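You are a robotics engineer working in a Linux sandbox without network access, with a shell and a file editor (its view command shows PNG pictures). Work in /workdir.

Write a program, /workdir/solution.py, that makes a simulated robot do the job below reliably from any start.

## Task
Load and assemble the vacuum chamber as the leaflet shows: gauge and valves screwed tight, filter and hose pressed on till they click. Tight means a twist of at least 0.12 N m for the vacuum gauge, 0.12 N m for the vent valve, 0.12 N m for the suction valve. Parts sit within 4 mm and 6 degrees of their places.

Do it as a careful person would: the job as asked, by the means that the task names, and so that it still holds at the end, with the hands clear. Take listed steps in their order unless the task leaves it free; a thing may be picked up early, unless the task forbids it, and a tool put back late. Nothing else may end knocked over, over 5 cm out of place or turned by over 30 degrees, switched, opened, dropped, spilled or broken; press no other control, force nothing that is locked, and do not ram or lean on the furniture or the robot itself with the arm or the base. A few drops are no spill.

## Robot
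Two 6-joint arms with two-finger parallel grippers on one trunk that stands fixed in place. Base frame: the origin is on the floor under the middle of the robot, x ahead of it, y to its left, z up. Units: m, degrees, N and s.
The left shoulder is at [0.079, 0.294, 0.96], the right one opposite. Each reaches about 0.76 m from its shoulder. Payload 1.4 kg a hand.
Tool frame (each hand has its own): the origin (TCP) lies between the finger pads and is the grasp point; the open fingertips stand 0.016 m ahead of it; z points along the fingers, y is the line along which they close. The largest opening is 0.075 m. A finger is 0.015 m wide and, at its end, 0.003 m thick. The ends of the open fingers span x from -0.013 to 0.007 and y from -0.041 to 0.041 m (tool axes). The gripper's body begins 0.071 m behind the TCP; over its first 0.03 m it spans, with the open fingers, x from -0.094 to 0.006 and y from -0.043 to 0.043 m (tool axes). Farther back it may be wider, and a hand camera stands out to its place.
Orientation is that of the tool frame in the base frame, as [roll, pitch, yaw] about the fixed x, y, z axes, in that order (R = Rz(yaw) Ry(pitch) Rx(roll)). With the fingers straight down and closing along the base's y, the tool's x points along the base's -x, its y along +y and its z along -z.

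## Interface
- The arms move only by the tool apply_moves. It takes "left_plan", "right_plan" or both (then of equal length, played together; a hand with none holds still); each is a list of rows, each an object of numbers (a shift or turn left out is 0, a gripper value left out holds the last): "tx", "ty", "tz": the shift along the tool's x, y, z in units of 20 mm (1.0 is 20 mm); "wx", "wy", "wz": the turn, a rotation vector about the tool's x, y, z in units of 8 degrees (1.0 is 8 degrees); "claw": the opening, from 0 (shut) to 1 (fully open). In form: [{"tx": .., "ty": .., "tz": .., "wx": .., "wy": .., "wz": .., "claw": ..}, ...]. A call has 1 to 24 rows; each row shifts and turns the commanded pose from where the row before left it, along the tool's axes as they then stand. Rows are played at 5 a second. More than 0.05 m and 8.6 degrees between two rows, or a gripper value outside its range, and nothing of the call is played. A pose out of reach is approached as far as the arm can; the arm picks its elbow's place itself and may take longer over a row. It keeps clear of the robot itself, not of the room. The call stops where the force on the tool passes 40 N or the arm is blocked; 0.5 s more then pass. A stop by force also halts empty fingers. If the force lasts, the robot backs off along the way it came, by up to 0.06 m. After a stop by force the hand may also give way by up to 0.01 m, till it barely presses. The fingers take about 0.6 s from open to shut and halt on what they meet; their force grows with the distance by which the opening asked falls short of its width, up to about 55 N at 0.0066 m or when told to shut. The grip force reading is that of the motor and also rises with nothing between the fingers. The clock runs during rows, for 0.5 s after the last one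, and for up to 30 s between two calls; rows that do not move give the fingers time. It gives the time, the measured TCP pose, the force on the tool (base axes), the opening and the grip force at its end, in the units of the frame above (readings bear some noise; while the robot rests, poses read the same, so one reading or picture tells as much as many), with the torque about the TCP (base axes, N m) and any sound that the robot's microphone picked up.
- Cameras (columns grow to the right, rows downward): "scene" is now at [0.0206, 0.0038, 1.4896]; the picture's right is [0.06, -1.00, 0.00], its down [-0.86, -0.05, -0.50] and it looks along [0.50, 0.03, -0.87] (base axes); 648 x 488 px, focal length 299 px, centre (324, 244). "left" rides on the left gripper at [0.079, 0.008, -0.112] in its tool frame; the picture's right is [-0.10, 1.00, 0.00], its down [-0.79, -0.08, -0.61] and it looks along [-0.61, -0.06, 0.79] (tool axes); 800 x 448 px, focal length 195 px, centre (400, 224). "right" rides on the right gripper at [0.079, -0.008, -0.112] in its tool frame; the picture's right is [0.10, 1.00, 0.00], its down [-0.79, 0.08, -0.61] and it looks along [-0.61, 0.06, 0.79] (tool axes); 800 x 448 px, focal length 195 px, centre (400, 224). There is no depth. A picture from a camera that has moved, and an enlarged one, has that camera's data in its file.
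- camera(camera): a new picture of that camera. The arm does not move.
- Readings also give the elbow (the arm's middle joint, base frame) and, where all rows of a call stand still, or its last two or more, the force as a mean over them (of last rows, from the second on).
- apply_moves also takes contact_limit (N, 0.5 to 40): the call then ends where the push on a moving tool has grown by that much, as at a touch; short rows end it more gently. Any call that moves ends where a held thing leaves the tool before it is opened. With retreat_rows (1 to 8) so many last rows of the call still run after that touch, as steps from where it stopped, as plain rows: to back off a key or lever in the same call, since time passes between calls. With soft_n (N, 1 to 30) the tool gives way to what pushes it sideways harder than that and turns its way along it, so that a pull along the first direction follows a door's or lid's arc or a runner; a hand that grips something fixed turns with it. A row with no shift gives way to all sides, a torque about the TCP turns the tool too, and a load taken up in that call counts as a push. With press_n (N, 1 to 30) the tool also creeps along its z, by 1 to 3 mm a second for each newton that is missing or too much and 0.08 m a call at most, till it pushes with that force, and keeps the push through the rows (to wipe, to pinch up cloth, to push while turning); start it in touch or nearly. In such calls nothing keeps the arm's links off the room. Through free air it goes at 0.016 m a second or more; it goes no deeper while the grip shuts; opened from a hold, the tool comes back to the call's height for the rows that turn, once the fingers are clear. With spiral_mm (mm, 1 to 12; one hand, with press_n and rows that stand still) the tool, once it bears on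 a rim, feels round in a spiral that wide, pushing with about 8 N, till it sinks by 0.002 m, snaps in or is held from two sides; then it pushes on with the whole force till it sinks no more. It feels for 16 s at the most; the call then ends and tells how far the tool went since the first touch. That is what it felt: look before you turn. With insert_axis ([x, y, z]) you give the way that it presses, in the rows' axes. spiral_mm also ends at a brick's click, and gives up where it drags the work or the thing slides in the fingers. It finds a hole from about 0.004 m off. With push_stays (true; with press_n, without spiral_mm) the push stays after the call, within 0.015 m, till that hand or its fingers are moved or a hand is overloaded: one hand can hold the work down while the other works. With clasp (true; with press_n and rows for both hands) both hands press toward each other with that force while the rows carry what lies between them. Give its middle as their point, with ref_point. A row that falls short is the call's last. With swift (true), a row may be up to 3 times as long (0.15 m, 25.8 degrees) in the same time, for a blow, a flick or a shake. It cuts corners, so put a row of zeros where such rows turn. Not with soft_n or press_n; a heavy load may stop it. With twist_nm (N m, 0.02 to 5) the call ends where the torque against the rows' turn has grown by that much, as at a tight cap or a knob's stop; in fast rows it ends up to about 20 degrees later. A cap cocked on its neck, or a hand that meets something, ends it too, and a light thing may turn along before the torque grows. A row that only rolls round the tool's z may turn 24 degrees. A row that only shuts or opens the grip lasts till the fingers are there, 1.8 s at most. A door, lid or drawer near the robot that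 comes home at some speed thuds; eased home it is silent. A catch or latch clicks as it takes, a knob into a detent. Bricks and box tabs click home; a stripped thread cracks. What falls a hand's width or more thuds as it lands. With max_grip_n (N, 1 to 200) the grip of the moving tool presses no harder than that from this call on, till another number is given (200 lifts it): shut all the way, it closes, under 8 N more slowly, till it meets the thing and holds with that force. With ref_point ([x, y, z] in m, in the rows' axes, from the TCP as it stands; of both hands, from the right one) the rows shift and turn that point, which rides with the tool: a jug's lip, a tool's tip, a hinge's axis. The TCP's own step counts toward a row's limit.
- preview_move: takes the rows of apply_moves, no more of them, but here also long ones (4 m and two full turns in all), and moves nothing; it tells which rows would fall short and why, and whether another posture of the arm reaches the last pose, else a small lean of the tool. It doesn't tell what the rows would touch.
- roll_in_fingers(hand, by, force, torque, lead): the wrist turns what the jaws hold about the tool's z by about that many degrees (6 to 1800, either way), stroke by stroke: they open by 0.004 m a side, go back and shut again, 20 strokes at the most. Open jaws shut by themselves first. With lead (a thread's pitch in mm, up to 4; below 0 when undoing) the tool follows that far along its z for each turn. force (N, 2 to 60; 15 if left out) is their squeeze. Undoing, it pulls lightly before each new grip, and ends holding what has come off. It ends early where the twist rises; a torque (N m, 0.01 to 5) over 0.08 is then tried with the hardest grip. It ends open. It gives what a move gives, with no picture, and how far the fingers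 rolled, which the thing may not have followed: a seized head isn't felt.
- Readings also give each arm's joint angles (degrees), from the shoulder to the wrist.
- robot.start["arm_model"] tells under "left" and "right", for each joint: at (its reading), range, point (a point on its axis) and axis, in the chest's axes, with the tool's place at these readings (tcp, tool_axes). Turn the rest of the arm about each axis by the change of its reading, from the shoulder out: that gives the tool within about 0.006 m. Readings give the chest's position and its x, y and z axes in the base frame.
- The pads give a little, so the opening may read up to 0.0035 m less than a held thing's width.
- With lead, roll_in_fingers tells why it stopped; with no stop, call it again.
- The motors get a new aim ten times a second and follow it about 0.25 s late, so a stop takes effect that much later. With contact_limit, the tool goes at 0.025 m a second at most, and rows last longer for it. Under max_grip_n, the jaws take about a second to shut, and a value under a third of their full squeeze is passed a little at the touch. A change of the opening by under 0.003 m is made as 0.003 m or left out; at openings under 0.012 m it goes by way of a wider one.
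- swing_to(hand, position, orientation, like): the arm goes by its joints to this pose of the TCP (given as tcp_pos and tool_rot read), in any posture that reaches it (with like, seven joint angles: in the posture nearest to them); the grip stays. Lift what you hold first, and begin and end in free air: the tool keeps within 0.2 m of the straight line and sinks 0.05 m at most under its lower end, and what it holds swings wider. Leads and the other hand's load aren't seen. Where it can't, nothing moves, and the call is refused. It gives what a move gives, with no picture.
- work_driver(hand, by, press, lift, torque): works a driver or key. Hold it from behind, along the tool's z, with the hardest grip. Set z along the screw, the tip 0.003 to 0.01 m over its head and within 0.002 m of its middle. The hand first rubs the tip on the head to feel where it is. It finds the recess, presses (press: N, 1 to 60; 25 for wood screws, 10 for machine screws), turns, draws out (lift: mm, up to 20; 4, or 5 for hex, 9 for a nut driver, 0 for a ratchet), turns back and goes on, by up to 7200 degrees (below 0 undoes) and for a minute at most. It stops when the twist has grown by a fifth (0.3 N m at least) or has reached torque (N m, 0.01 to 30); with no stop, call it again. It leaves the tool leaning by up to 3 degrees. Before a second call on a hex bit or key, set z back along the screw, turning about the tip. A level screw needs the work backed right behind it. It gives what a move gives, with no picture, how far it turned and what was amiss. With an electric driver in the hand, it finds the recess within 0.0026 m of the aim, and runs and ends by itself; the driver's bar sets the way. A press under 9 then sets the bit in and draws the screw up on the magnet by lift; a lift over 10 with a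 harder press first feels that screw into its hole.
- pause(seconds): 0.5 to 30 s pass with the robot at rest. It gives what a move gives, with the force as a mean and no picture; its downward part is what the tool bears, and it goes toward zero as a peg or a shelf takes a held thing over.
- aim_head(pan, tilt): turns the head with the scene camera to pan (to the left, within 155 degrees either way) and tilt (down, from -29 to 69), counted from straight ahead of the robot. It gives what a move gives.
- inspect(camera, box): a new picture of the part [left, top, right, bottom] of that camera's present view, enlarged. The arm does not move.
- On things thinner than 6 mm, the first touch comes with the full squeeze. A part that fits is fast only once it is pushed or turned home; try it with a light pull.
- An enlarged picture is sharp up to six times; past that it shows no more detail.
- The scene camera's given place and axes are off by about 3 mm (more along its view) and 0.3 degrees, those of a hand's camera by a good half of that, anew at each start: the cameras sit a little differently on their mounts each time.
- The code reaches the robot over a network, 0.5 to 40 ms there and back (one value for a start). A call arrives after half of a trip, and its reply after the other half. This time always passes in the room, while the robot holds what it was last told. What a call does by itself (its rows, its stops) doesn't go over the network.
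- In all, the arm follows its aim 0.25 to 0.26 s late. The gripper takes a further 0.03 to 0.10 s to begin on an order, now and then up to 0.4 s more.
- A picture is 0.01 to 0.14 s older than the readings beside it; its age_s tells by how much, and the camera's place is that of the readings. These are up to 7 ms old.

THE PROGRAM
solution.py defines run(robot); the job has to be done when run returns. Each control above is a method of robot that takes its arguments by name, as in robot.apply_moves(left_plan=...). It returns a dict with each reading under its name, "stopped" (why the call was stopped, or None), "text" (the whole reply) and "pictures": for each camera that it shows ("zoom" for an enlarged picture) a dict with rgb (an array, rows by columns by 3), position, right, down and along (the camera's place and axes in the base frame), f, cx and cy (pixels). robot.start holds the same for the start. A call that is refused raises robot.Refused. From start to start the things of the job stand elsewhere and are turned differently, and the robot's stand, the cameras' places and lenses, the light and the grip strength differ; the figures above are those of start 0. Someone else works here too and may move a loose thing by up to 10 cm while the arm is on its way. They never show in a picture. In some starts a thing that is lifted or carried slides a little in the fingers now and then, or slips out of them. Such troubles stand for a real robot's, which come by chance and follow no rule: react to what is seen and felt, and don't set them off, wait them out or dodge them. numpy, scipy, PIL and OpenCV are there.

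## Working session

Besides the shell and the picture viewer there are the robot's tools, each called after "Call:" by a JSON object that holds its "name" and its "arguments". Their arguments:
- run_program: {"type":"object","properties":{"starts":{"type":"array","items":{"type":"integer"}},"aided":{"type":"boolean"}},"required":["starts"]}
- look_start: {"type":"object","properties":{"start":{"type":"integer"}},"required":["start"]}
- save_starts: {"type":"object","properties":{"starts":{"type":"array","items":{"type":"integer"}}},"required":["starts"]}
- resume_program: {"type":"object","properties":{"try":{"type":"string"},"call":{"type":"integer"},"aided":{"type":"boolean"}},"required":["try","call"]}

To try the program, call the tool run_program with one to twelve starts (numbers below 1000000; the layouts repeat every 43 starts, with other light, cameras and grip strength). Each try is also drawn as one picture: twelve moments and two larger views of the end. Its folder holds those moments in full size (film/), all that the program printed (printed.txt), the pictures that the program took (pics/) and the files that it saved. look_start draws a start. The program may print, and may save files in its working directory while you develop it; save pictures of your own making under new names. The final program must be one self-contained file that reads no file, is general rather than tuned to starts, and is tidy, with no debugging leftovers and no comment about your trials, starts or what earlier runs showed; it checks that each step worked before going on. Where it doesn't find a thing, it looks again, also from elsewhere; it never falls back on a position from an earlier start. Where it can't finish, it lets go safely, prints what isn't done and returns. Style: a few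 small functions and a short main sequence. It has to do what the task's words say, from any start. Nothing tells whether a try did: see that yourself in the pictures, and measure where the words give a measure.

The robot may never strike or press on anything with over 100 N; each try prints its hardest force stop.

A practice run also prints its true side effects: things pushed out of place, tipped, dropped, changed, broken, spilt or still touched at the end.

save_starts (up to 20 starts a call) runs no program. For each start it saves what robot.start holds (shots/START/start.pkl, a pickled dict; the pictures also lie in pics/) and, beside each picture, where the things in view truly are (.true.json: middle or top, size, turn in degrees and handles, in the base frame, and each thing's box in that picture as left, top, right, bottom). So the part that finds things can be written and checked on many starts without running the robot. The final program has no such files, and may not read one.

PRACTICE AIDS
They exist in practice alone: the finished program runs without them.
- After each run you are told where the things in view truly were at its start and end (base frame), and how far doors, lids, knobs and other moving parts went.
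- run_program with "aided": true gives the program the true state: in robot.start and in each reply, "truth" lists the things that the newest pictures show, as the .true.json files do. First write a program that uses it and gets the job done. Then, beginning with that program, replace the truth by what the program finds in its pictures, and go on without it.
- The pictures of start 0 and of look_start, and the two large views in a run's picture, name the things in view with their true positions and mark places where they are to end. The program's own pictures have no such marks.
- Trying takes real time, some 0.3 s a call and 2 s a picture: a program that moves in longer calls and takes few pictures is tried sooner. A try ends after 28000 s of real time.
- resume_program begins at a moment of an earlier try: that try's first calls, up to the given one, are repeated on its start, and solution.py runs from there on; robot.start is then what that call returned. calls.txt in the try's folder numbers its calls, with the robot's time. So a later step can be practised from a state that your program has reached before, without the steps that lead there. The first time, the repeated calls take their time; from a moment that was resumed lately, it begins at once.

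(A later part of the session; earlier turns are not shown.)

```bash
cd /workdir && cat src/j_steps.py src/k_main.py
```

```text
# ---------------------------------------------------------------- the steps of the leaflet

SCREWED, PRESSED = ['gauge', 'suction valve', 'vent valve'], ['filter', 'coupler']
FULL_THREAD = 3 * 360
STEADY = 6
STANDING, SEATED, ON_NIPPLE, CLICKED = 25.5, 20.7, 69.5, 62.4


def under_hose(bench, middle, radius):
    return int((np.linalg.norm(bench.hose.points[:, :2] - middle[:2], axis=1) < radius).sum())


def draw_out(bench, part):
    """Draws a flat part out from under the hose."""
    obstacles, goals = bench.obstacles(part, bench.table, bench.hose), []
    for way, distance in product(range(0, 360, 15), np.arange(0.06, 0.25, 0.03)):
        stations = [shifted(part.T, heading(way) * step) for step in np.linspace(0.02, distance, 6)]
        on_bench = bench.area.find_simplex(stations[-1][:2, 3]) >= 0
        if on_bench and min(clearance(carry(T, part.skin), 0, obstacles) for T in stations) > 0.004:
            crossed = sum(under_hose(bench, T[:3, 3], 0.09) for T in stations) * distance
            goals.append((stations[-1], crossed / 100 + under_hose(bench, stations[-1][:3, 3], 0.115) / 20 + 4 * distance))

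    grasp, goal = approach(bench, part, lambda options: best_move(bench, options, goals))
    pick(bench, grasp, 0.006)
    arm = grasp.arm
    arm.line(shifted(goal, 0.006 * UP) @ inv(arm.held), 0.008)
    arm.line(shifted(goal, -0.002 * UP) @ inv(arm.held), 0.003)
    let_go(arm)


def lift_hose_off(bench, part):
    """Takes the hose by a piece beside a part, and lays it down farther off."""
    away, end = heading(70 * np.sign(part.p[1] - bench.parts['pot'].p[1])), bench.parts['coupler']
    inmost = bench.hose.points[bench.hose.tree.query(part.p)[1]]
    piece = Part('hose', [Round('blue', (-4, 4), 4)], [], rests=(90,))
    points = [point for point in bench.hose.spaced(inmost, 0, 0.14) if length(point - part.p) > 0.1]
    for point in points if end.T is None or (end.p - part.p) @ away > 0 or length(end.p - part.p) > 0.2 else ():
        piece.T = frame(p=flat(point) + (TABLE + 0.004) * UP)
        goals = [(shifted(piece.T, away * (far - (point - part.p) @ away)), abs(far - 0.14) * 20) for far in (0.12, 0.14, 0.16)]
        if move := best_move(bench, snatches(bench, piece, piece.p, True), goals):
            return move_roughly(bench, *move, 0.05 if length(flat(inmost - part.p)) > 0.06 else 0.11)
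    raise OutOfReach(f'no hand can take the hose off the {part.name}')


def lead_hose_away(bench, part):
    """Takes the hose by its end, and lays that down beyond a part, as seen from the pot."""
    coupler, pump, side = bench.parts['coupler'], bench.parts['pump'], np.sign(part.p[1] - bench.parts['pot'].p[1])
    look_for(bench, coupler)
    spots = [np.array([x, part.p[1] + side * far, TABLE]) for x in np.arange(0.3, 0.55, 0.04) for far in (0.17, 0.2, 0.23)]
    spots = [spot for spot in spots if clearance(spot[None], 0, bench.known(coupler)) > 0.035 and (pump.T is None or length(spot - pump.p) < 0.52)]
    shift_aside(bench, coupler, [(spot, 10 * spot[0] - 10 * abs(spot[1] - part.p[1])) for spot in spots], 0.2)


def uncover(bench, part, brim, means):
    """Frees a part, but for its brim, from the hose: by this means or, if that fails or the coupler lies in the part, by leading the hose away."""
    coupler, radius = bench.parts['coupler'], part.corners[:, 0].max()
    for k in range(4):
        caught = coupler.T is not None and length(flat(coupler.middle - part.p)) < radius + 0.005
        if not caught and under_hose(bench, part.p, radius - brim) < 10:
            return
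        try:
            (lead_hose_away if caught or k == 2 else means)(bench, part)
        except OutOfReach:
            lead_hose_away(bench, part)
        survey(bench)
        look_for(bench, part)


def load_carrier(bench, carrier):
    uncover(bench, carrier, 0.013, lift_hose_off)
    seat(bench, carrier, bench.parts['pot'], [(spun(at(0, 0, 6), spin), 0) for spin in (0, 180)])


def load_cup(bench, cup):
    carrier = bench.parts['carrier']
    free = [ring for ring in (at(42.1, 0, 3.8), at(-42.1, 0, 3.8))
            if not any(part.base is carrier and gap(part.T, carrier.T @ ring)[0] < 0.03 for part in bench.known())]
    seat(bench, cup, carrier, [offset for ring in free for offset in any_turn(ring)])


def stand_up(bench, cup):
    """If a cup is seen lying on the bench, stands it up."""
    cup.T, lying = None, lying_cup(cup.name)
    search(bench, scan(bench.robot, 'scene'), [lying])
    if lying.score > 0.35:
        goals = [(frame(turn(UP, spin), spot), cost) for spot, cost in free_spots(bench, lying, lying.middle) for spin in range(0, 360, 15)]
        lay_down(bench, *fetch(bench, lying, goals))
        survey(bench)


def later_grasps(bench, part):
    """In how many ways a fitting can be taken when its turn has come and the chamber is closed."""
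    closed = [Body(bench.parts['pot'].T, [Round('grey', (74, 100), 87), Round('grey', (100, 150), 72)])]
    gone = [bench.parts[name] for name in takewhile(lambda name: name != part.name, SCREWED)]
    return sum(crowding(grasp.arm, part.T @ grasp.pose, grasp.opening, closed) < np.inf for grasp in grasps(bench, part, *gone))


def access(bench, part):
    """How well the hands get at a fitting, later or else now (0 to 10)."""
    return min(10, later if (later := later_grasps(bench, part)) > 9 else max(later, len(grasps(bench, part)) / 2))


def best_draw(bench, fittings):
    """The grasp on the pot's rim and the shift of the pot that best let the hands get at these fittings, or None."""
    def worth():
        return sum(access(bench, fitting) ** 0.5 for fitting in fittings)

    pot, others = bench.parts['pot'], bench.obstacles(*bench.chamber(), bench.table)
    options, best, most = grasps(bench, pot), None, worth()
    need = min(0.008, clearance(carry(pot.T, pot.skin), 0, others) - 0.002)
    for way in map(heading, range(90, 271, 30)):
        in_line = [grasp for grasp in options if abs(way @ unit(flat(carry(pot.T, grasp.pose[:3, 3]) - pot.p))) > 0.9]
        for distance in (0.04, 0.07, 0.1, 0.13):
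            goal = shifted(pot.T, distance * way)
            if goal[0, 3] < 0.35 or clearance(carry(goal, pot.skin), 0, others) < need or not (move := best_move(bench, in_line, [(goal, 0)])):
                break
            bench.shift_chamber(distance * way)
            best, most = ((move[0], distance * way), gain) if (gain := worth() - 8 * distance) > most else (best, most)
            bench.shift_chamber(-distance * way)
    return best


def draw_pot_off(bench, part):
    """Draws the pot by its rim, if it keeps the hands from a fitting."""
    pot, carrier = bench.parts['pot'], bench.parts['carrier']
    near = [other for other in bench.known() if not other.level and other.score > CLEAR and length(flat(other.middle - pot.p)) < 0.25]
    if part in near and access(bench, part) < 2.5 and (draw := best_draw(bench, near)):
        (grasp, shift), arm = draw, draw[0].arm
        hover(bench, grasp)
        inspect_chamber(bench, arm, carrier)
        arm.creep(hover_over(grasp), 0.002)
        arm.line(pot.T @ grasp.pose, 0.005, contact_limit=15)
        arm.grip(0, 40)
        before, facing = arm.tool, bearing(carrier.T[:3, 0])
        arm.line(shifted(before, shift), 0.003)
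        bench.shift_chamber(flat(arm.tool[:3, 3] - before[:3, 3]))
        let_go(arm, 0.06)
        inspect_chamber(bench, arm, carrier)
        turned = wrap(bearing(carrier.T[:3, 0]) - facing)
        pot.T = yawed(pot.T, turned * (abs(turned) > 2.5))
        survey(bench)


def bring_forward(bench, part):
    """Moves a fitting to a stopover while that can be done, if the closed chamber would be in the way of taking it."""
    pot = bench.parts['pot']
    if length(flat(part.middle - pot.p)) < 0.2 and later_grasps(bench, part) < 4:
        goals = [(pot.T @ at(0, 0, 83) @ offset, cost) for offset, cost in any_turn(stud_of(part, STANDING))]
        grasp, goal = approach(bench, part, lambda options: by_stopover(bench, part, options, goals))
        pick(bench, grasp)
        lay_down(bench, grasp.arm, goal)


def fit_gasket(bench, gasket):
    uncover(bench, gasket, 0.004, draw_out)
    seat(bench, gasket, bench.parts['pot'], any_turn(at(0, 0, 74.5)))


def close_lid(bench, lid):
    gasket, pot = bench.parts['gasket'], bench.parts['pot']
    seat(bench, lid, gasket, [(spun(at(0, 0, 8.5), bearing(pot.T[:3, 0]) - bearing(gasket.T[:3, 0])), 0)])


def stud_of(part, height):
    return at(*PORTS[STUDS[part.name]][:2], height)


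def swing(arm, T, first, last, press=0.0, **options):
    """Turns the tool about the vertical, from so many degrees clockwise of the pose T to so many."""
    angles = np.linspace(first, last, int(abs(last - first) / 7.8) + 2)
    return arm.play(arm.aims_along([yawed(T, -a) for a in angles], press), **options)


def stand_on(bench, arm, lid, offset):
    """Stands the fitting in the hand on its stud or nipple, with a bit of a turn to help it down; one that has missed is turned back before it is lifted."""
    part = arm.load
    for k in range(4):
        line_up(bench, arm, lid, offset)
        above = arm.raised(arm.tool, 0.012)
        arm.line(holding_at(arm, lid.T @ offset, -0.002), 0.002)
        turns = [holding_at(arm, lid.T @ offset, 0, -spin) for spin in np.linspace(0, part.swivel, 8)]
        poses = [arm.tool, *takewhile(lambda T: crowding(arm, T, arm.width, bench.obstacles(part), 2) < 1, turns)]
        arm.play(arm.aims_along(poses, 3))
        arm.relax()
        if part.clicked:
            return
        inspect_place(bench, arm, lid)
        miss = carry(inv(lid.T @ offset), part.p)
        if length(miss[:2]) < 0.007 and miss[2] < (0.0028 + 0.0003 * k if length(miss[:2]) < 0.0025 else 0.001) and angle(part.axis, UP) < 7:
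            return
        arm.play(arm.aims_along([arm.tool, *poses[::-1], yawed(poses[0], 2)]))
        arm.rise(0.02)
        arm.line(above)
    raise Trouble(f'the {part.name} does not find its place on the lid')


def wind(arm, start, sweep, loose):
    """One stroke: in one go as far as the fitting is surely loose, then by steps. Gives the turn, and whether the fitting came to a stand."""
    def gone():
        return (bearing(start[:3, 1]) - bearing(arm.tool[:3, 1]) + 30) % 360 - 30

    arm.line(start, press=STEADY)
    if loose > 10 and swing(arm, start, 0, min(loose, sweep), STEADY, twist_nm=0.45):
        arm.line(yawed(start, -gone()), press=STEADY)
    while (before := gone()) < sweep - 4:
        swing(arm, start, before, before + 5, STEADY)
        if gone() - before < 2.3:
            return gone(), True
    return gone(), False


def stands(bench, arm, part, height, slack):
    """Whether a fitting is seen on its stud, no more than slack (m) over this height."""
    lid = bench.parts['lid']
    part.T = lid.T @ stud_of(part, height)
    spin_to_fit(arm.look(part.hull), part, bench.blockers(part))
    with suppress(Trouble):
        return sits(bench, arm, part, lid, inv(lid.T) @ part.T, (0.006, slack, 7))


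def tighten(bench, part, lid):
    """Screws a fitting down, stroke by stroke, till it holds against the wrist; gives the arm, whose hand is then over it."""
    def start(spin=0):
        return yawed(shifted(first, (lid.T @ stud)[:3, 3] - planned), spin)

    stud, opening = stud_of(part, 23), (part.holds[0][2] + 20) / 1000
    planned = (lid.T @ stud)[:3, 3]
    arm, first, sweep = best_stroke(bench, part, planned)
    gone = sweep / 2
    park(bench, *(other for other in bench.arms if other is not arm))
    travel(bench, arm, arm.raised(start(-gone), 0.05), opening)
    inspect_chamber(bench, arm, lid)
    arm.creep(arm.raised(start(-gone), 0.04), 0.0015)
    arm.line(start(-gone), 0.006)
    for _ in range(6 * 360 // sweep):
        swing(arm, start(), gone, 0)
        inspect_chamber(bench, arm, lid)
        arm.nudge_to(start())
        arm.grip(0, 45)
        if arm.width < 0.015:
            part.base = None
            raise Trouble(f'the {part.name} has left its stud')
        gone, halted = wind(arm, start(), sweep, 0.86 * FULL_THREAD - part.turned)
        part.turned += gone
        arm.relax()
        arm.grip(opening)
        if halted and (part.turned > 0.8 * FULL_THREAD or gone < 5):
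            swing(arm, start(), gone, sweep / 2)
            arm.rise(0.05)
            return arm
    part.base = None
    raise Trouble(f'the {part.name} does not get tight')


def true_up(bench, lid):
    """Turns the lid back by its knob if it has crept round."""
    def askew():
        return wrap(bearing(lid.T[:3, 0]) - bearing(bench.parts['pot'].T[:3, 0]))

    if abs(askew()) > 3.5 and grasps(bench, lid):
        arm = take_hold(bench, lid)
        for _ in range(4):
            if abs(askew()) > 1.2:
                arm.line(yawed(lid.T, -askew() - 2 * np.sign(askew())) @ inv(arm.held))
                arm.relax()
                inspect_load(bench, arm)
        let_go(arm, 0.06)
        lid.T = frame(turn(UP, bearing(lid.T[:3, 0])), carry(lid.base.T, 0.0085 * UP))
        inspect_chamber(bench, arm, lid)


def make_fast(bench, arm, part, height):
    """Notes how a fitting on its seat is turned; from then on it is a piece of the lid."""
    lid = bench.parts['lid']
    part.T = lid.T @ spun(stud_of(part, height), bearing((inv(lid.T) @ part.T)[:3, 0]))
    if len(part.spins) > 1:
        spin_to_fit(arm.look(part.hull), part, bench.blockers(part))
    lid.absorb(part)


def start_thread(bench, part, lid):
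    arm, offset = bring(bench, part, lid, any_turn(stud_of(part, STANDING)))
    stand_on(bench, arm, lid, offset)
    part.base, part.turned = lid, 0
    let_go(arm)
    if not stands(bench, arm, part, STANDING, 0.007):
        part.base = None
        raise Trouble(f'the {part.name} is not seen on its stud')


def on_its_stud(bench, part, lid):
    """Whether a fitting stands on its stud already; to pull it off might lift the lid."""
    if length(part.middle - carry(lid.T @ stud_of(part, STANDING), part.pivot)) < 0.05:
        with suppress(OutOfReach):
            approach(bench, part, from_above)
    miss = carry(inv(lid.T @ stud_of(part, STANDING)), part.p)
    return angle(part.axis, UP) < 15 and length(miss * [1, 1, 0.5]) < 0.012 and part.turned < 1.5 * FULL_THREAD


def screw_on(bench, part):
    lid = bench.parts['lid']
    if not part.base and not on_its_stud(bench, part, lid):
        start_thread(bench, part, lid)
    if part.T is not None:
        part.base = lid
        for _ in range(2):
            arm = tighten(bench, part, lid)
            if seated := stands(bench, arm, part, SEATED, 0.004):
                break
        if not seated and part.turned < 0.8 * FULL_THREAD:
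            raise Trouble(f'the {part.name} is not down on its seat')
        make_fast(bench, arm, part, SEATED)
    true_up(bench, lid)


def push_home(arm, lid):
    """Presses the fitting in the hand down, harder and harder; tells whether it has clicked."""
    part, home = arm.load, holding_at(arm, lid.T @ stud_of(arm.load, CLICKED))
    for press in range(3, 28, 4):
        if part.clicked or arm.line(home, 0.003, press) or length(flat(arm.tool[:3, 3] - home[:3, 3])) > 0.007 or gap(arm.tool, home)[1] > 6:
            break
    arm.relax()
    return part.clicked


def press_on(bench, part):
    lid = bench.parts['lid']
    if not part.clicked:
        offsets = [(offset, abs(wrap(bearing(offset[:3, 0]) - 110)) / 60 if part.spare else 0) for offset, _ in any_turn(stud_of(part, ON_NIPPLE))]
        arm, offset = bring(bench, part, lid, offsets)
        for k in range(4):
            stand_on(bench, arm, lid, offset)
            if k == 2 and not part.clicked:
                let_go(arm)
                arm = take_hold(bench, part)
            if push_home(arm, lid):
                break
            arm.rise(0.025)
        else:
            raise Trouble(f'the {part.name} does not click home')
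        part.base = lid
        let_go(arm, 0.09)
        make_fast(bench, arm, part, CLICKED)
    true_up(bench, lid)
# ---------------------------------------------------------------- the job

STAGES = [(load_carrier, ['carrier']), (load_cup, ['first cup', 'second cup']), (draw_pot_off, SCREWED + PRESSED), (bring_forward, [*SCREWED, 'filter']),
          (fit_gasket, ['gasket']), (bring_forward, ['coupler']), (close_lid, ['lid']), (screw_on, SCREWED), (press_on, PRESSED)]
PATIENCE_S = 2400


def put_back(bench, arm):
    """Sets the part in the hand down on a free spot or where it came from; with no way there, on what is under it."""
    with suppress(Trouble):
        arm.rise(0.03)
        origin = [(arm.load.origin, 0)]
        move = best_move(bench, as_held(arm), stopovers(bench, arm.load, origin))
        travel(bench, arm, arm.raised((move[1] if move else arm.load.origin) @ inv(arm.held), 0.035))
    if arm.load:
        drop = carry(arm.tool @ arm.held, arm.load.corners)[:, 2].min() - TABLE + 0.003
        depths = takewhile(lambda depth: joint_room(arm.posture(shifted(arm.tool, -depth * UP))) > 0, np.arange(0, drop + 0.004, 0.004))
        arm.line(shifted(arm.tool, -max(depths, default=0) * UP), 0.004, contact_limit=8)


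def clear_hands(bench):
    """Puts down what a hand still holds, unless it is on its place, and takes the hands away."""
    for arm in bench.arms:
        with suppress(Exception):
            if arm.load and arm.width > 0.004 and not arm.load.clicked and not arm.load.base:
                put_back(bench, arm)
        with suppress(Exception):
            if arm.load or arm.tool[2, 3] < TABLE + 0.2:
                let_go(arm, 0.06)
    for arm in bench.arms:
        with suppress(Exception):
            park(bench, arm)


def attempt(bench, step, part):
    pot, lid = bench.parts['pot'], bench.parts['lid']
    look_for(bench, pot)
    if step in (screw_on, press_on) and not lid.base:
        attempt(bench, close_lid, lid)
    if step is load_cup and part.score < CLEAR:
        stand_up(bench, part)
    look_for(bench, part)
    try:
        step(bench, part)
    except OutOfReach:
        if not part.level and not part.base:
            shift_aside(bench, part, free_spots(bench, part, part.middle))
        raise


def do_stage(bench, step, names):
    """Does a step for each of its parts; after a mishap it looks at everything anew, and the part goes to the end of the line."""
    line, optional = list(names), step in (draw_pot_off, bring_forward)
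    for _ in range(len(names) + (3 if optional else 5 + 4 * len(names))):
        try:
            attempt(bench, step, bench.parts[line[0]])
        except Exception as trouble:
            print(trouble)
            if max(arm.reply['time_s'] for arm in bench.arms) > PATIENCE_S:
                break
            line.append(line[0])
            clear_hands(bench)
            survey(bench)
        if not (line := line[1:]):
            return
    if not optional:
        raise Trouble('too many mishaps')
    clear_hands(bench)


def run(robot):
    bench = Bench(robot)
    try:
        robot.aim_head(pan=0, tilt=60)
        survey(bench)
        for arm in bench.arms:
            calibrate(bench, arm)
        for step, names in STAGES:
            if step in (draw_pot_off, screw_on):
                survey(bench)
            do_stage(bench, step, names)
    except Exception as trouble:
        undone = [name for name, part in bench.parts.items() if part.holds and name != 'pot' and not (part.base and (part.level or part.T is None))]
        print(f'{trouble}; not done: {", ".join(undone) or "squaring the lid"}')
    clear_hands(bench)
```

Call:
{"name": "run_program", "arguments": {"starts": [1,3,6,8,12,17,21,25,26,27,30,31], "aided": true}}

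```text
start 1: the program ran to its end; ended at 1902 s after 1009 calls; force stops 0; side effects: none; picture: runs/038_start1/film.png
truly, at the start (base frame, m): chamber pot middle [0.495, 0.024, 0.782], turned -91.0 degrees; cup carrier middle [0.332, 0.242, 0.774], turned -110.0 degrees; silicone cup middle [0.306, 0.07, 0.769], turned -153.0 degrees; silicone cup middle [0.322, -0.042, 0.769], turned 91.0 degrees; rim gasket middle [0.555, 0.265, 0.747], turned -75.0 degrees; chamber lid middle [0.43, -0.188, 0.76], turned -95.0 degrees; vacuum gauge middle [0.52, -0.328, 0.76], turned -149.0 degrees; vent valve middle [0.621, -0.335, 0.756], turned 18.0 degrees; suction valve middle [0.637, -0.189, 0.755], turned 2.0 degrees; air filter middle [0.449, -0.352, 0.749], turned 134.0 degrees; hose coupler middle [0.366, 0.395, 0.751], turned 114.0 degrees; fittings holder middle [0.582, -0.224, 0.752], turned -94.0 degrees; vacuum hose middle [0.615, 0.344, 0.753]
truly, at the end (base frame, m): chamber pot middle [0.496, 0.024, 0.782], turned -91.0 degrees; cup carrier middle [0.497, 0.023, 0.78], turned -92.0 degrees; silicone cup middle [0.495, -0.018, 0.779], turned 156.0 degrees; silicone cup middle [0.499, 0.065, 0.779], turned 149.0 degrees; rim gasket middle [0.497, 0.025, 0.821], turned -48.0 degrees; chamber lid middle [0.496, 0.026, 0.842], turned -94.0 degrees; vacuum gauge middle [0.552, 0.022, 0.867], turned 136.0 degrees; vent valve middle [0.465, -0.019, 0.87], turned 172.0 degrees; suction valve middle [0.473, 0.077, 0.87], turned 126.0 degrees; air filter middle [0.465, -0.02, 0.902], turned -86.0 degrees; hose coupler middle [0.341, 0.103, 0.751], turned -44.0 degrees; vacuum hose middle [0.47, 0.172, 0.757]; fittings holder middle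 [0.582, -0.224, 0.752], turned -94.0 degrees; glue bottle middle [0.0, -0.92, 0.987], turned -80.0 degrees
the second cup is not where it was
the fingers missed the suction valve
a pose is out of the left arm's reach
the coupler is not where it was

start 3: the program ran to its end; ended at 1865 s after 998 calls; force stops 0; side effects: none; picture: runs/038_start3/film.png
truly, at the start (base frame, m): chamber pot middle [0.383, 0.016, 0.782], turned -92.0 degrees; cup carrier middle [0.26, 0.235, 0.774], turned -15.0 degrees; silicone cup middle [0.238, 0.059, 0.769], turned -172.0 degrees; silicone cup middle [0.359, -0.111, 0.769], turned -172.0 degrees; rim gasket middle [0.46, 0.265, 0.747], turned -87.0 degrees; chamber lid middle [0.32, -0.299, 0.76], turned 87.0 degrees; vacuum gauge middle [0.484, -0.169, 0.78], turned -14.0 degrees; vent valve middle [0.527, 0.02, 0.75], turned -77.0 degrees; suction valve middle [0.466, -0.366, 0.767], turned -45.0 degrees; air filter middle [0.523, -0.083, 0.749], turned -164.0 degrees; hose coupler middle [0.366, 0.448, 0.751], turned -30.0 degrees; fittings holder middle [0.46, -0.237, 0.752], turned -89.0 degrees; vacuum hose middle [0.465, 0.344, 0.754]; leaflet middle [0.704, -0.171, 0.873], turned -80.0 degrees
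truly, at the end (base frame, m): chamber pot middle [0.38, 0.029, 0.782], turned -90.0 degrees; cup carrier middle [0.381, 0.029, 0.78], turned -89.0 degrees; silicone cup middle [0.38, 0.071, 0.779], turned -170.0 degrees; silicone cup middle [0.382, -0.013, 0.779], turned -1.0 degrees; rim gasket middle [0.379, 0.029, 0.821], turned -89.0 degrees; chamber lid middle [0.379, 0.03, 0.842], turned -95.0 degrees; vacuum gauge middle [0.435, 0.025, 0.867], turned -36.0 degrees; vent valve middle [0.349, -0.016, 0.87], turned 103.0 degrees; suction valve middle [0.354, 0.081, 0.87], turned -115.0 degrees; air filter middle [0.347, -0.016, 0.902], turned 149.0 degrees; hose coupler middle [0.356, 0.081, 0.902], turned 27.0 degrees; twine middle [0.1, -0.94, 0.935], turned -90.0 degrees; fittings holder middle [0.42, -0.298, 0.752], turned 137.0 degrees
the suction valve is not where it was
a pose is out of the left arm's reach

start 6: the program ran to its end; ended at 1907 s after 1058 calls; force stops 0; side effects: none; picture: runs/038_start6/film.png
truly, at the start (base frame, m): chamber pot middle [0.389, -0.08, 0.782], turned -95.0 degrees; cup carrier middle [0.261, 0.107, 0.774], turned 85.0 degrees; silicone cup middle [0.218, -0.062, 0.769], turned -106.0 degrees; silicone cup middle [0.27, -0.214, 0.769], turned -112.0 degrees; rim gasket middle [0.454, 0.129, 0.747], turned -90.0 degrees; chamber lid middle [0.278, -0.405, 0.76], turned -41.0 degrees; vacuum gauge middle [0.521, -0.061, 0.764], turned -76.0 degrees; vent valve middle [0.525, -0.47, 0.75], turned -24.0 degrees; suction valve middle [0.54, -0.376, 0.75], turned 151.0 degrees; air filter middle [0.404, -0.4, 0.749], turned 37.0 degrees; hose coupler middle [0.2, 0.349, 0.751], turned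 -121.0 degrees; vacuum hose middle [0.379, 0.203, 0.757]; fittings holder middle [0.478, -0.342, 0.752], turned -92.0 degrees; vacuum pump middle [0.646, 0.153, 0.809], turned -94.0 degrees; leaflet middle [0.717, -0.214, 0.873], turned -92.0 degrees
truly, at the end (base frame, m): chamber pot middle [0.389, -0.08, 0.782], turned -96.0 degrees; cup carrier middle [0.39, -0.079, 0.78], turned 84.0 degrees; silicone cup middle [0.386, -0.12, 0.779], turned 28.0 degrees; silicone cup middle [0.393, -0.037, 0.779], turned -129.0 degrees; rim gasket middle [0.388, -0.081, 0.821], turned -5.0 degrees; chamber lid middle [0.388, -0.082, 0.842], turned -97.0 degrees; vacuum gauge middle [0.443, -0.089, 0.867], turned -150.0 degrees; vent valve middle [0.352, -0.126, 0.87], turned -89.0 degrees; suction valve middle [0.368, -0.03, 0.87], turned 107.0 degrees; air filter middle [0.354, -0.126, 0.902], turned 40.0 degrees; vacuum pump middle [0.646, 0.153, 0.809], turned -94.0 degrees; vacuum hose middle [0.333, 0.203, 0.739]; fittings holder middle [0.477, -0.342, 0.752], turned -93.0 degrees
no hand can take the coupler toward its place
the coupler is not where it was
no hand can take the coupler toward its place

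start 8: the program ran to its end; ended at 486 s after 200 calls; force stops 0; side effects: none; picture: runs/038_start8/film.png
truly, at the start (base frame, m): chamber pot middle [0.475, 0.015, 0.782], turned -90.0 degrees; cup carrier middle [0.329, 0.262, 0.774], turned 103.0 degrees; silicone cup middle [0.607, -0.035, 0.769], turned 55.0 degrees; silicone cup middle [0.593, 0.051, 0.769], turned -89.0 degrees; rim gasket middle [0.562, 0.269, 0.747], turned -78.0 degrees; chamber lid middle [0.361, -0.223, 0.76], turned -80.0 degrees; vacuum gauge middle [0.481, -0.373, 0.764], turned -124.0 degrees; vent valve middle [0.572, -0.39, 0.75], turned 168.0 degrees; suction valve middle [0.525, -0.102, 0.75], turned 125.0 degrees; air filter middle [0.634, -0.31, 0.749], turned 153.0 degrees; hose coupler middle [0.494, 0.493, 0.751], turned 103.0 degrees; fittings holder middle [0.589, -0.227, 0.752], turned -88.0 degrees
truly, at the end (base frame, m): chamber pot middle [0.475, 0.015, 0.782], turned -90.0 degrees; cup carrier middle [0.477, 0.014, 0.78], turned 91.0 degrees; silicone cup middle [0.607, -0.035, 0.769], turned 55.0 degrees; silicone cup middle [0.593, 0.051, 0.769], turned -89.0 degrees; rim gasket middle [0.562, 0.269, 0.747], turned -78.0 degrees; chamber lid middle [0.361, -0.223, 0.76], turned -80.0 degrees; suction valve middle [0.525, -0.102, 0.75], turned 125.0 degrees; hose coupler middle [0.494, 0.493, 0.751], turned 103.0 degrees; fittings holder middle [0.589, -0.227, 0.752], turned -88.0 degrees; leaflet middle [0.815, -0.104, 0.873], turned -93.0 degrees; vacuum pump middle [0.839, 0.222, 0.809], turned -93.0 degrees
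the first cup is not where it was
the second cup is not where it was
the first cup is not where it was
the second cup is not where it was
the first cup is not where it was
the second cup is not where it was
the first cup is not where it was
the second cup is not where it was

start 12: the program ran to its end; ended at 1109 s after 576 calls; force stops 0; side effects: none; picture: runs/038_start12/film.png
truly, at the start (base frame, m): chamber pot middle [0.452, 0.119, 0.782], turned -95.0 degrees; cup carrier middle [0.372, 0.365, 0.774], turned -86.0 degrees; silicone cup middle [0.264, 0.233, 0.769], turned -144.0 degrees; silicone cup middle [0.301, 0.015, 0.769], turned 162.0 degrees; rim gasket middle [0.59, 0.376, 0.747], turned -88.0 degrees; chamber lid middle [0.39, -0.126, 0.76], turned -90.0 degrees; vacuum gauge middle [0.602, 0.126, 0.764], turned -43.0 degrees; vent valve middle [0.451, -0.271, 0.75], turned -139.0 degrees; suction valve middle [0.536, -0.309, 0.752], turned -102.0 degrees; air filter middle [0.591, -0.249, 0.749], turned -106.0 degrees; hose coupler middle [0.433, 0.612, 0.751], turned -166.0 degrees; vacuum hose middle [0.525, 0.447, 0.756]; fittings holder middle [0.535, -0.149, 0.752], turned -89.0 degrees
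truly, at the end (base frame, m): chamber pot middle [0.452, 0.119, 0.782], turned -95.0 degrees; cup carrier middle [0.453, 0.119, 0.78], turned -96.0 degrees; silicone cup middle [0.457, 0.16, 0.779], turned 52.0 degrees; silicone cup middle [0.449, 0.077, 0.779], turned -114.0 degrees; rim gasket middle [0.452, 0.12, 0.821], turned -90.0 degrees; chamber lid middle [0.451, 0.12, 0.842], turned -96.0 degrees; vacuum gauge middle [0.681, 0.169, 0.76], turned -54.0 degrees; vent valve middle [0.419, 0.076, 0.87], turned 128.0 degrees; suction valve middle [0.43, 0.17, 0.87], turned 53.0 degrees; air filter middle [0.591, -0.249, 0.749], turned -106.0 degrees; hose coupler middle [0.433, 0.612, 0.751], turned -165.0 degrees; glue bottle middle [0.0, -0.82, 0.987], turned -80.0 degrees; vacuum hose middle [0.52, 0.444, 0.755]; pot lid middle [0.0, -0.96, 0.959], turned -90.0 degrees
the gauge is not where it was
no hand can get at the gauge
no hand can get at the gauge
no hand can get at the gauge
no hand can get at the gauge
no hand can get at the gauge
no hand can get at the gauge
no hand can get at the gauge

start 17: the program ran to its end; ended at 1734 s after 928 calls; force stops 1, the hardest at 44 N; side effects: none; picture: runs/038_start17/film.png
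truly, at the start (base frame, m): chamber pot middle [0.471, 0.045, 0.782], turned -86.0 degrees; cup carrier middle [0.391, 0.237, 0.774], turned -88.0 degrees; silicone cup middle [0.325, 0.076, 0.769], turned 97.0 degrees; silicone cup middle [0.299, -0.002, 0.769], turned 48.0 degrees; rim gasket middle [0.57, 0.24, 0.747], turned -90.0 degrees; chamber lid middle [0.339, -0.229, 0.76], turned -20.0 degrees; vacuum gauge middle [0.511, -0.123, 0.764], turned -179.0 degrees; vent valve middle [0.358, -0.079, 0.75], turned -5.0 degrees; suction valve middle [0.595, 0.032, 0.75], turned 161.0 degrees; air filter middle [0.545, -0.382, 0.749], turned -166.0 degrees; hose coupler middle [0.293, 0.356, 0.751], turned 121.0 degrees; vacuum hose middle [0.564, 0.304, 0.752]; fittings holder middle [0.57, -0.225, 0.752], turned -90.0 degrees; vacuum pump middle [0.729, 0.17, 0.809], turned -92.0 degrees
truly, at the end (base frame, m): chamber pot middle [0.455, 0.084, 0.782], turned -83.0 degrees; cup carrier middle [0.456, 0.083, 0.78], turned -84.0 degrees; silicone cup middle [0.451, 0.124, 0.779], turned 13.0 degrees; silicone cup middle [0.461, 0.041, 0.779], turned -101.0 degrees; rim gasket middle [0.455, 0.085, 0.821], turned -146.0 degrees; chamber lid middle [0.454, 0.086, 0.842], turned -89.0 degrees; vacuum gauge middle [0.51, 0.087, 0.867], turned 133.0 degrees; vent valve middle [0.428, 0.038, 0.87], turned 117.0 degrees; suction valve middle [0.427, 0.136, 0.87], turned 141.0 degrees; air filter middle [0.426, 0.037, 0.902], turned -40.0 degrees; vacuum hose middle [0.63, 0.252, 0.752]; vacuum pump middle [0.729, 0.17, 0.809], turned -92.0 degrees; glue bottle middle [0.0, -0.92, 0.987], turned -80.0 degrees; fittings holder middle [0.57, -0.225, 0.752],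 turned -90.0 degrees
no hand can get at the suction valve
no hand can get at the suction valve
no hand can get at the suction valve
no hand can get at the suction valve
no hand can take the suction valve toward its place
the fingers missed the coupler
the coupler is not where it was

start 21: the program ran to its end; ended at 1917 s after 1009 calls; force stops 1, the hardest at 40 N; side effects: vc hose is still touched; picture: runs/038_start21/film.png
truly, at the start (base frame, m): chamber pot middle [0.498, 0.028, 0.782], turned -101.0 degrees; cup carrier middle [0.386, 0.225, 0.774], turned -87.0 degrees; silicone cup middle [0.351, 0.059, 0.769], turned 55.0 degrees; silicone cup middle [0.333, -0.045, 0.769], turned -41.0 degrees; rim gasket middle [0.581, 0.233, 0.747], turned -87.0 degrees; chamber lid middle [0.4, -0.322, 0.76], turned -28.0 degrees; vacuum gauge middle [0.625, -0.212, 0.764], turned -122.0 degrees; vent valve middle [0.641, -0.132, 0.75], turned 145.0 degrees; suction valve middle [0.358, -0.165, 0.75], turned -121.0 degrees; air filter middle [0.564, -0.39, 0.749], turned -151.0 degrees; hose coupler middle [0.303, 0.354, 0.751], turned 89.0 degrees; fittings holder middle [0.57, -0.225, 0.752], turned -90.0 degrees; vacuum hose middle [0.559, 0.313, 0.752]
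truly, at the end (base frame, m): chamber pot middle [0.498, 0.028, 0.782], turned -101.0 degrees; cup carrier middle [0.498, 0.029, 0.78], turned -100.0 degrees; silicone cup middle [0.491, -0.012, 0.779], turned 114.0 degrees; silicone cup middle [0.506, 0.072, 0.779], turned 178.0 degrees; rim gasket middle [0.497, 0.028, 0.821], turned -126.0 degrees; chamber lid middle [0.496, 0.028, 0.842], turned -100.0 degrees; vacuum gauge middle [0.551, 0.019, 0.867], turned -90.0 degrees; vent valve middle [0.462, -0.014, 0.87], turned 120.0 degrees; suction valve middle [0.478, 0.08, 0.87], turned 61.0 degrees; air filter middle [0.46, -0.015, 0.902], turned 6.0 degrees; hose coupler middle [0.238, 0.565, 0.592], turned 69.0 degrees; vacuum pump middle [0.732, 0.209, 0.809], turned -109.0 degrees; vacuum hose middle [0.425, 0.407, 0.743]; twine middle [0.2, -0.94, 0.935], turned -90.0 degrees; glue bottle middle [0.0, -0.92, 0.987], turned -80.0 degrees; leaflet middle [0.811, -0.163, 0.873], turned -83.0 degrees
the coupler is not where it was
the coupler is not where it was
the coupler is not where it was
the left arm finds no free way
the fingers missed the coupler
the fingers missed the coupler

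start 25: the program ran to its end; ended at 1639 s after 880 calls; force stops 0; side effects: none; picture: runs/038_start25/film.png
truly, at the start (base frame, m): chamber pot middle [0.494, 0.091, 0.782], turned -89.0 degrees; cup carrier middle [0.382, 0.309, 0.774], turned -99.0 degrees; silicone cup middle [0.326, 0.087, 0.769], turned 100.0 degrees; silicone cup middle [0.328, -0.069, 0.769], turned 63.0 degrees; rim gasket middle [0.57, 0.29, 0.747], turned -90.0 degrees; chamber lid middle [0.409, -0.226, 0.76], turned 174.0 degrees; vacuum gauge middle [0.502, -0.076, 0.764], turned -137.0 degrees; vent valve middle [0.389, -0.057, 0.75], turned -126.0 degrees; suction valve middle [0.643, -0.237, 0.75], turned -47.0 degrees; air filter middle [0.615, 0.005, 0.749], turned 123.0 degrees; hose coupler middle [0.367, 0.59, 0.751], turned 127.0 degrees; vacuum hose middle [0.498, 0.533, 0.756]; fittings holder middle [0.564, -0.191, 0.752], turned -92.0 degrees
truly, at the end (base frame, m): chamber pot middle [0.494, 0.091, 0.782], turned -89.0 degrees; cup carrier middle [0.494, 0.093, 0.78], turned 91.0 degrees; silicone cup middle [0.494, 0.05, 0.779], turned -37.0 degrees; silicone cup middle [0.493, 0.134, 0.779], turned 33.0 degrees; rim gasket middle [0.493, 0.092, 0.821], turned 13.0 degrees; chamber lid middle [0.492, 0.092, 0.842], turned -90.0 degrees; vacuum gauge middle [0.548, 0.092, 0.867], turned -169.0 degrees; vent valve middle [0.464, 0.045, 0.87], turned -169.0 degrees; suction valve middle [0.465, 0.142, 0.87], turned 141.0 degrees; air filter middle [0.464, 0.044, 0.902], turned 158.0 degrees; hose coupler middle [0.378, 0.219, 0.751], turned -161.0 degrees; vacuum hose middle [0.399, 0.324, 0.753]; glue bottle middle [0.0, -0.87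, 0.987], turned -80.0 degrees; vacuum pump middle [0.724, 0.338, 0.809], turned -89.0 degrees; fittings holder middle [0.564, -0.191, 0.752], turned -92.0 degrees
no hand can get at the filter
no hand can get at the filter
no hand can get at the filter
no hand can get at the filter
the coupler is not where it was
the coupler is not where it was
the coupler is not where it was

start 26: the program ran to its end; ended at 1535 s after 804 calls; force stops 0; side effects: none; picture: runs/038_start26/film.png
truly, at the start (base frame, m): chamber pot middle [0.449, -0.069, 0.782], turned 167.0 degrees; cup carrier middle [0.227, 0.094, 0.774], turned 56.0 degrees; silicone cup middle [0.38, -0.222, 0.769], turned 83.0 degrees; silicone cup middle [0.262, -0.129, 0.769], turned -81.0 degrees; rim gasket middle [0.458, 0.155, 0.747], turned -94.0 degrees; chamber lid middle [0.294, -0.408, 0.76], turned 75.0 degrees; vacuum gauge middle [0.528, -0.338, 0.764], turned 76.0 degrees; vent valve middle [0.315, -0.263, 0.75], turned -35.0 degrees; suction valve middle [0.531, -0.419, 0.75], turned -2.0 degrees; air filter middle [0.487, -0.278, 0.765], turned -39.0 degrees; hose coupler middle [0.312, 0.352, 0.751], turned 106.0 degrees; fittings holder middle [0.482, -0.346, 0.752], turned -95.0 degrees; leaflet middle [0.697, -0.243, 0.873], turned -89.0 degrees; vacuum hose middle [0.545, 0.233, 0.753]
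truly, at the end (base frame, m): chamber pot middle [0.45, -0.068, 0.782], turned 166.0 degrees; cup carrier middle [0.448, -0.067, 0.78], turned 89.0 degrees; silicone cup middle [0.448, -0.11, 0.779], turned -178.0 degrees; silicone cup middle [0.45, -0.026, 0.779], turned -102.0 degrees; rim gasket middle [0.45, -0.068, 0.821], turned 35.0 degrees; chamber lid middle [0.45, -0.068, 0.842], turned -91.0 degrees; vacuum gauge middle [0.506, -0.069, 0.867], turned -2.0 degrees; vent valve middle [0.42, -0.115, 0.87], turned -91.0 degrees; suction valve middle [0.425, -0.018, 0.87], turned 118.0 degrees; air filter middle [0.488, -0.277, 0.765], turned 38.0 degrees; hose coupler middle [0.423, -0.019, 0.902], turned -131.0 degrees; fittings holder middle [0.482, -0.346, 0.752], turned -95.0 degrees
no hand can get at the filter
the filter is not where it was
no hand can get at the filter
the filter is not where it was
no hand can get at the filter
no hand can get at the filter
no hand can get at the filter
no hand can get at the filter

start 27: the program ran to its end; ended at 1169 s after 586 calls; force stops 0; side effects: none; picture: runs/038_start27/film.png
truly, at the start (base frame, m): chamber pot middle [0.465, 0.048, 0.782], turned -95.0 degrees; cup carrier middle [0.367, 0.253, 0.774], turned -82.0 degrees; silicone cup middle [0.327, 0.041, 0.769], turned 114.0 degrees; silicone cup middle [0.382, -0.09, 0.769], turned -144.0 degrees; rim gasket middle [0.589, 0.258, 0.747], turned -96.0 degrees; chamber lid middle [0.354, -0.269, 0.76], turned -51.0 degrees; vacuum gauge middle [0.458, -0.107, 0.764], turned -83.0 degrees; vent valve middle [0.313, -0.11, 0.75], turned 24.0 degrees; suction valve middle [0.574, 0.013, 0.75], turned -71.0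 degrees; air filter middle [0.504, -0.306, 0.757], turned 176.0 degrees; hose coupler middle [0.342, 0.476, 0.751], turned 89.0 degrees; fittings holder middle [0.544, -0.217, 0.752], turned -88.0 degrees
truly, at the end (base frame, m): chamber pot middle [0.459, 0.071, 0.782], turned -93.0 degrees; cup carrier middle [0.461, 0.069, 0.78], turned -94.0 degrees; silicone cup middle [0.464, 0.111, 0.779], turned 20.0 degrees; silicone cup middle [0.458, 0.028, 0.779], turned 82.0 degrees; rim gasket middle [0.46, 0.07, 0.821], turned -87.0 degrees; chamber lid middle [0.461, 0.07, 0.842], turned -93.0 degrees; vacuum gauge middle [0.517, 0.067, 0.867], turned -121.0 degrees; vent valve middle [0.43, 0.023, 0.87], turned -103.0 degrees; suction valve middle [0.574, 0.013, 0.75], turned -71.0 degrees; air filter middle [0.504, -0.306, 0.757], turned 176.0 degrees; hose coupler middle [0.342, 0.476, 0.751], turned 89.0 degrees; glue bottle middle [0.0, -0.92, 0.987], turned -80.0 degrees
no hand can get at the suction valve
no hand can get at the suction valve
no hand can get at the suction valve
no hand can get at the suction valve
no hand can get at the suction valve
no hand can get at the suction valve
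no hand can get at the suction valve

start 30: the program ran to its end; ended at 1612 s after 878 calls; force stops 0; side effects: none; picture: runs/038_start30/film.png
truly, at the start (base frame, m): chamber pot middle [0.425, 0.088, 0.782], turned -86.0 degrees; cup carrier middle [0.321, 0.281, 0.774], turned 97.0 degrees; silicone cup middle [0.253, 0.088, 0.769], turned -10.0 degrees; silicone cup middle [0.273, 0.014, 0.769], turned -111.0 degrees; rim gasket middle [0.525, 0.319, 0.747], turned -85.0 degrees; chamber lid middle [0.37, -0.116, 0.76], turned -90.0 degrees; vacuum gauge middle [0.564, -0.193, 0.764], turned 96.0 degrees; vent valve middle [0.56, 0.136, 0.75], turned 98.0 degrees; suction valve middle [0.403, -0.331, 0.75], turned -128.0 degrees; air filter middle [0.584, -0.304, 0.749], turned -90.0 degrees; hose coupler middle [0.332, 0.407, 0.751], turned 91.0 degrees; fittings holder middle [0.52, -0.156, 0.752], turned -89.0 degrees; vacuum hose middle [0.561, 0.385, 0.753]; leaflet middle [0.738, -0.121, 0.873], turned -94.0 degrees
truly, at the end (base frame, m): chamber pot middle [0.425, 0.088, 0.782], turned -86.0 degrees; cup carrier middle [0.426, 0.089, 0.78], turned 94.0 degrees; silicone cup middle [0.422, 0.131, 0.779], turned -18.0 degrees; silicone cup middle [0.429, 0.048, 0.779], turned 23.0 degrees; rim gasket middle [0.425, 0.088, 0.821], turned -79.0 degrees; chamber lid middle [0.404, 0.274, 0.76], turned -12.0 degrees; vacuum gauge middle [0.416, 0.329, 0.785], turned -137.0 degrees; vent valve middle [0.445, 0.237, 0.788], turned -101.0 degrees; suction valve middle [0.35, 0.258, 0.788], turned -149.0 degrees; air filter middle [0.446, 0.236, 0.82], turned -161.0 degrees; hose coupler middle [0.351, 0.256, 0.82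], turned -87.0 degrees; twine middle [0.15, -0.89, 0.935], turned -90.0 degrees; glue bottle middle [-0.05, -0.87, 0.987], turned -80.0 degrees
the carrier has slipped out of the fingers
the gauge is not seen on its stud
the gauge is not where it was

start 31: the program ran to its end; ended at 1789 s after 984 calls; force stops 0; side effects: none; picture: runs/038_start31/film.png
truly, at the start (base frame, m): chamber pot middle [0.375, -0.085, 0.782], turned -90.0 degrees; cup carrier middle [0.261, 0.137, 0.774], turned -71.0 degrees; silicone cup middle [0.217, -0.121, 0.769], turned -77.0 degrees; silicone cup middle [0.229, -0.208, 0.769], turned 114.0 degrees; rim gasket middle [0.494, 0.117, 0.747], turned -89.0 degrees; chamber lid middle [0.325, -0.393, 0.76], turned -172.0 degrees; vacuum gauge middle [0.494, -0.349, 0.78], turned 61.0 degrees; vent valve middle [0.538, -0.159, 0.75], turned 158.0 degrees; suction valve middle [0.529, -0.067, 0.75], turned -6.0 degrees; hose coupler middle [0.252, 0.007, 0.751], turned 163.0 degrees; vacuum hose middle [0.385, 0.069, 0.759]; fittings holder middle [0.47, -0.325, 0.752], turned -90.0 degrees; leaflet middle [0.695, -0.264, 0.873], turned -93.0 degrees
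truly, at the end (base frame, m): chamber pot middle [0.375, -0.085, 0.782], turned -90.0 degrees; cup carrier middle [0.375, -0.085, 0.78], turned -91.0 degrees; silicone cup middle [0.374, -0.127, 0.779], turned 13.0 degrees; silicone cup middle [0.376, -0.042, 0.779], turned 45.0 degrees; rim gasket middle [0.375, -0.086, 0.821], turned -129.0 degrees; chamber lid middle [0.365, 0.031, 0.819], turned -129.0 degrees; vacuum gauge middle [0.413, 0.042, 0.855], turned 38.0 degrees; vent valve middle [0.315, 0.033, 0.857], turned -130.0 degrees; suction valve middle [0.358, 0.084, 0.789], turned -10.0 degrees; air filter middle [0.314, 0.059, 0.876], turned 126.0 degrees; hose coupler middle [0.356, 0.111, 0.805], turned 13.0 degrees
no hand can take the suction valve toward its place
no hand can take the coupler toward its place
the coupler is not where it was
```

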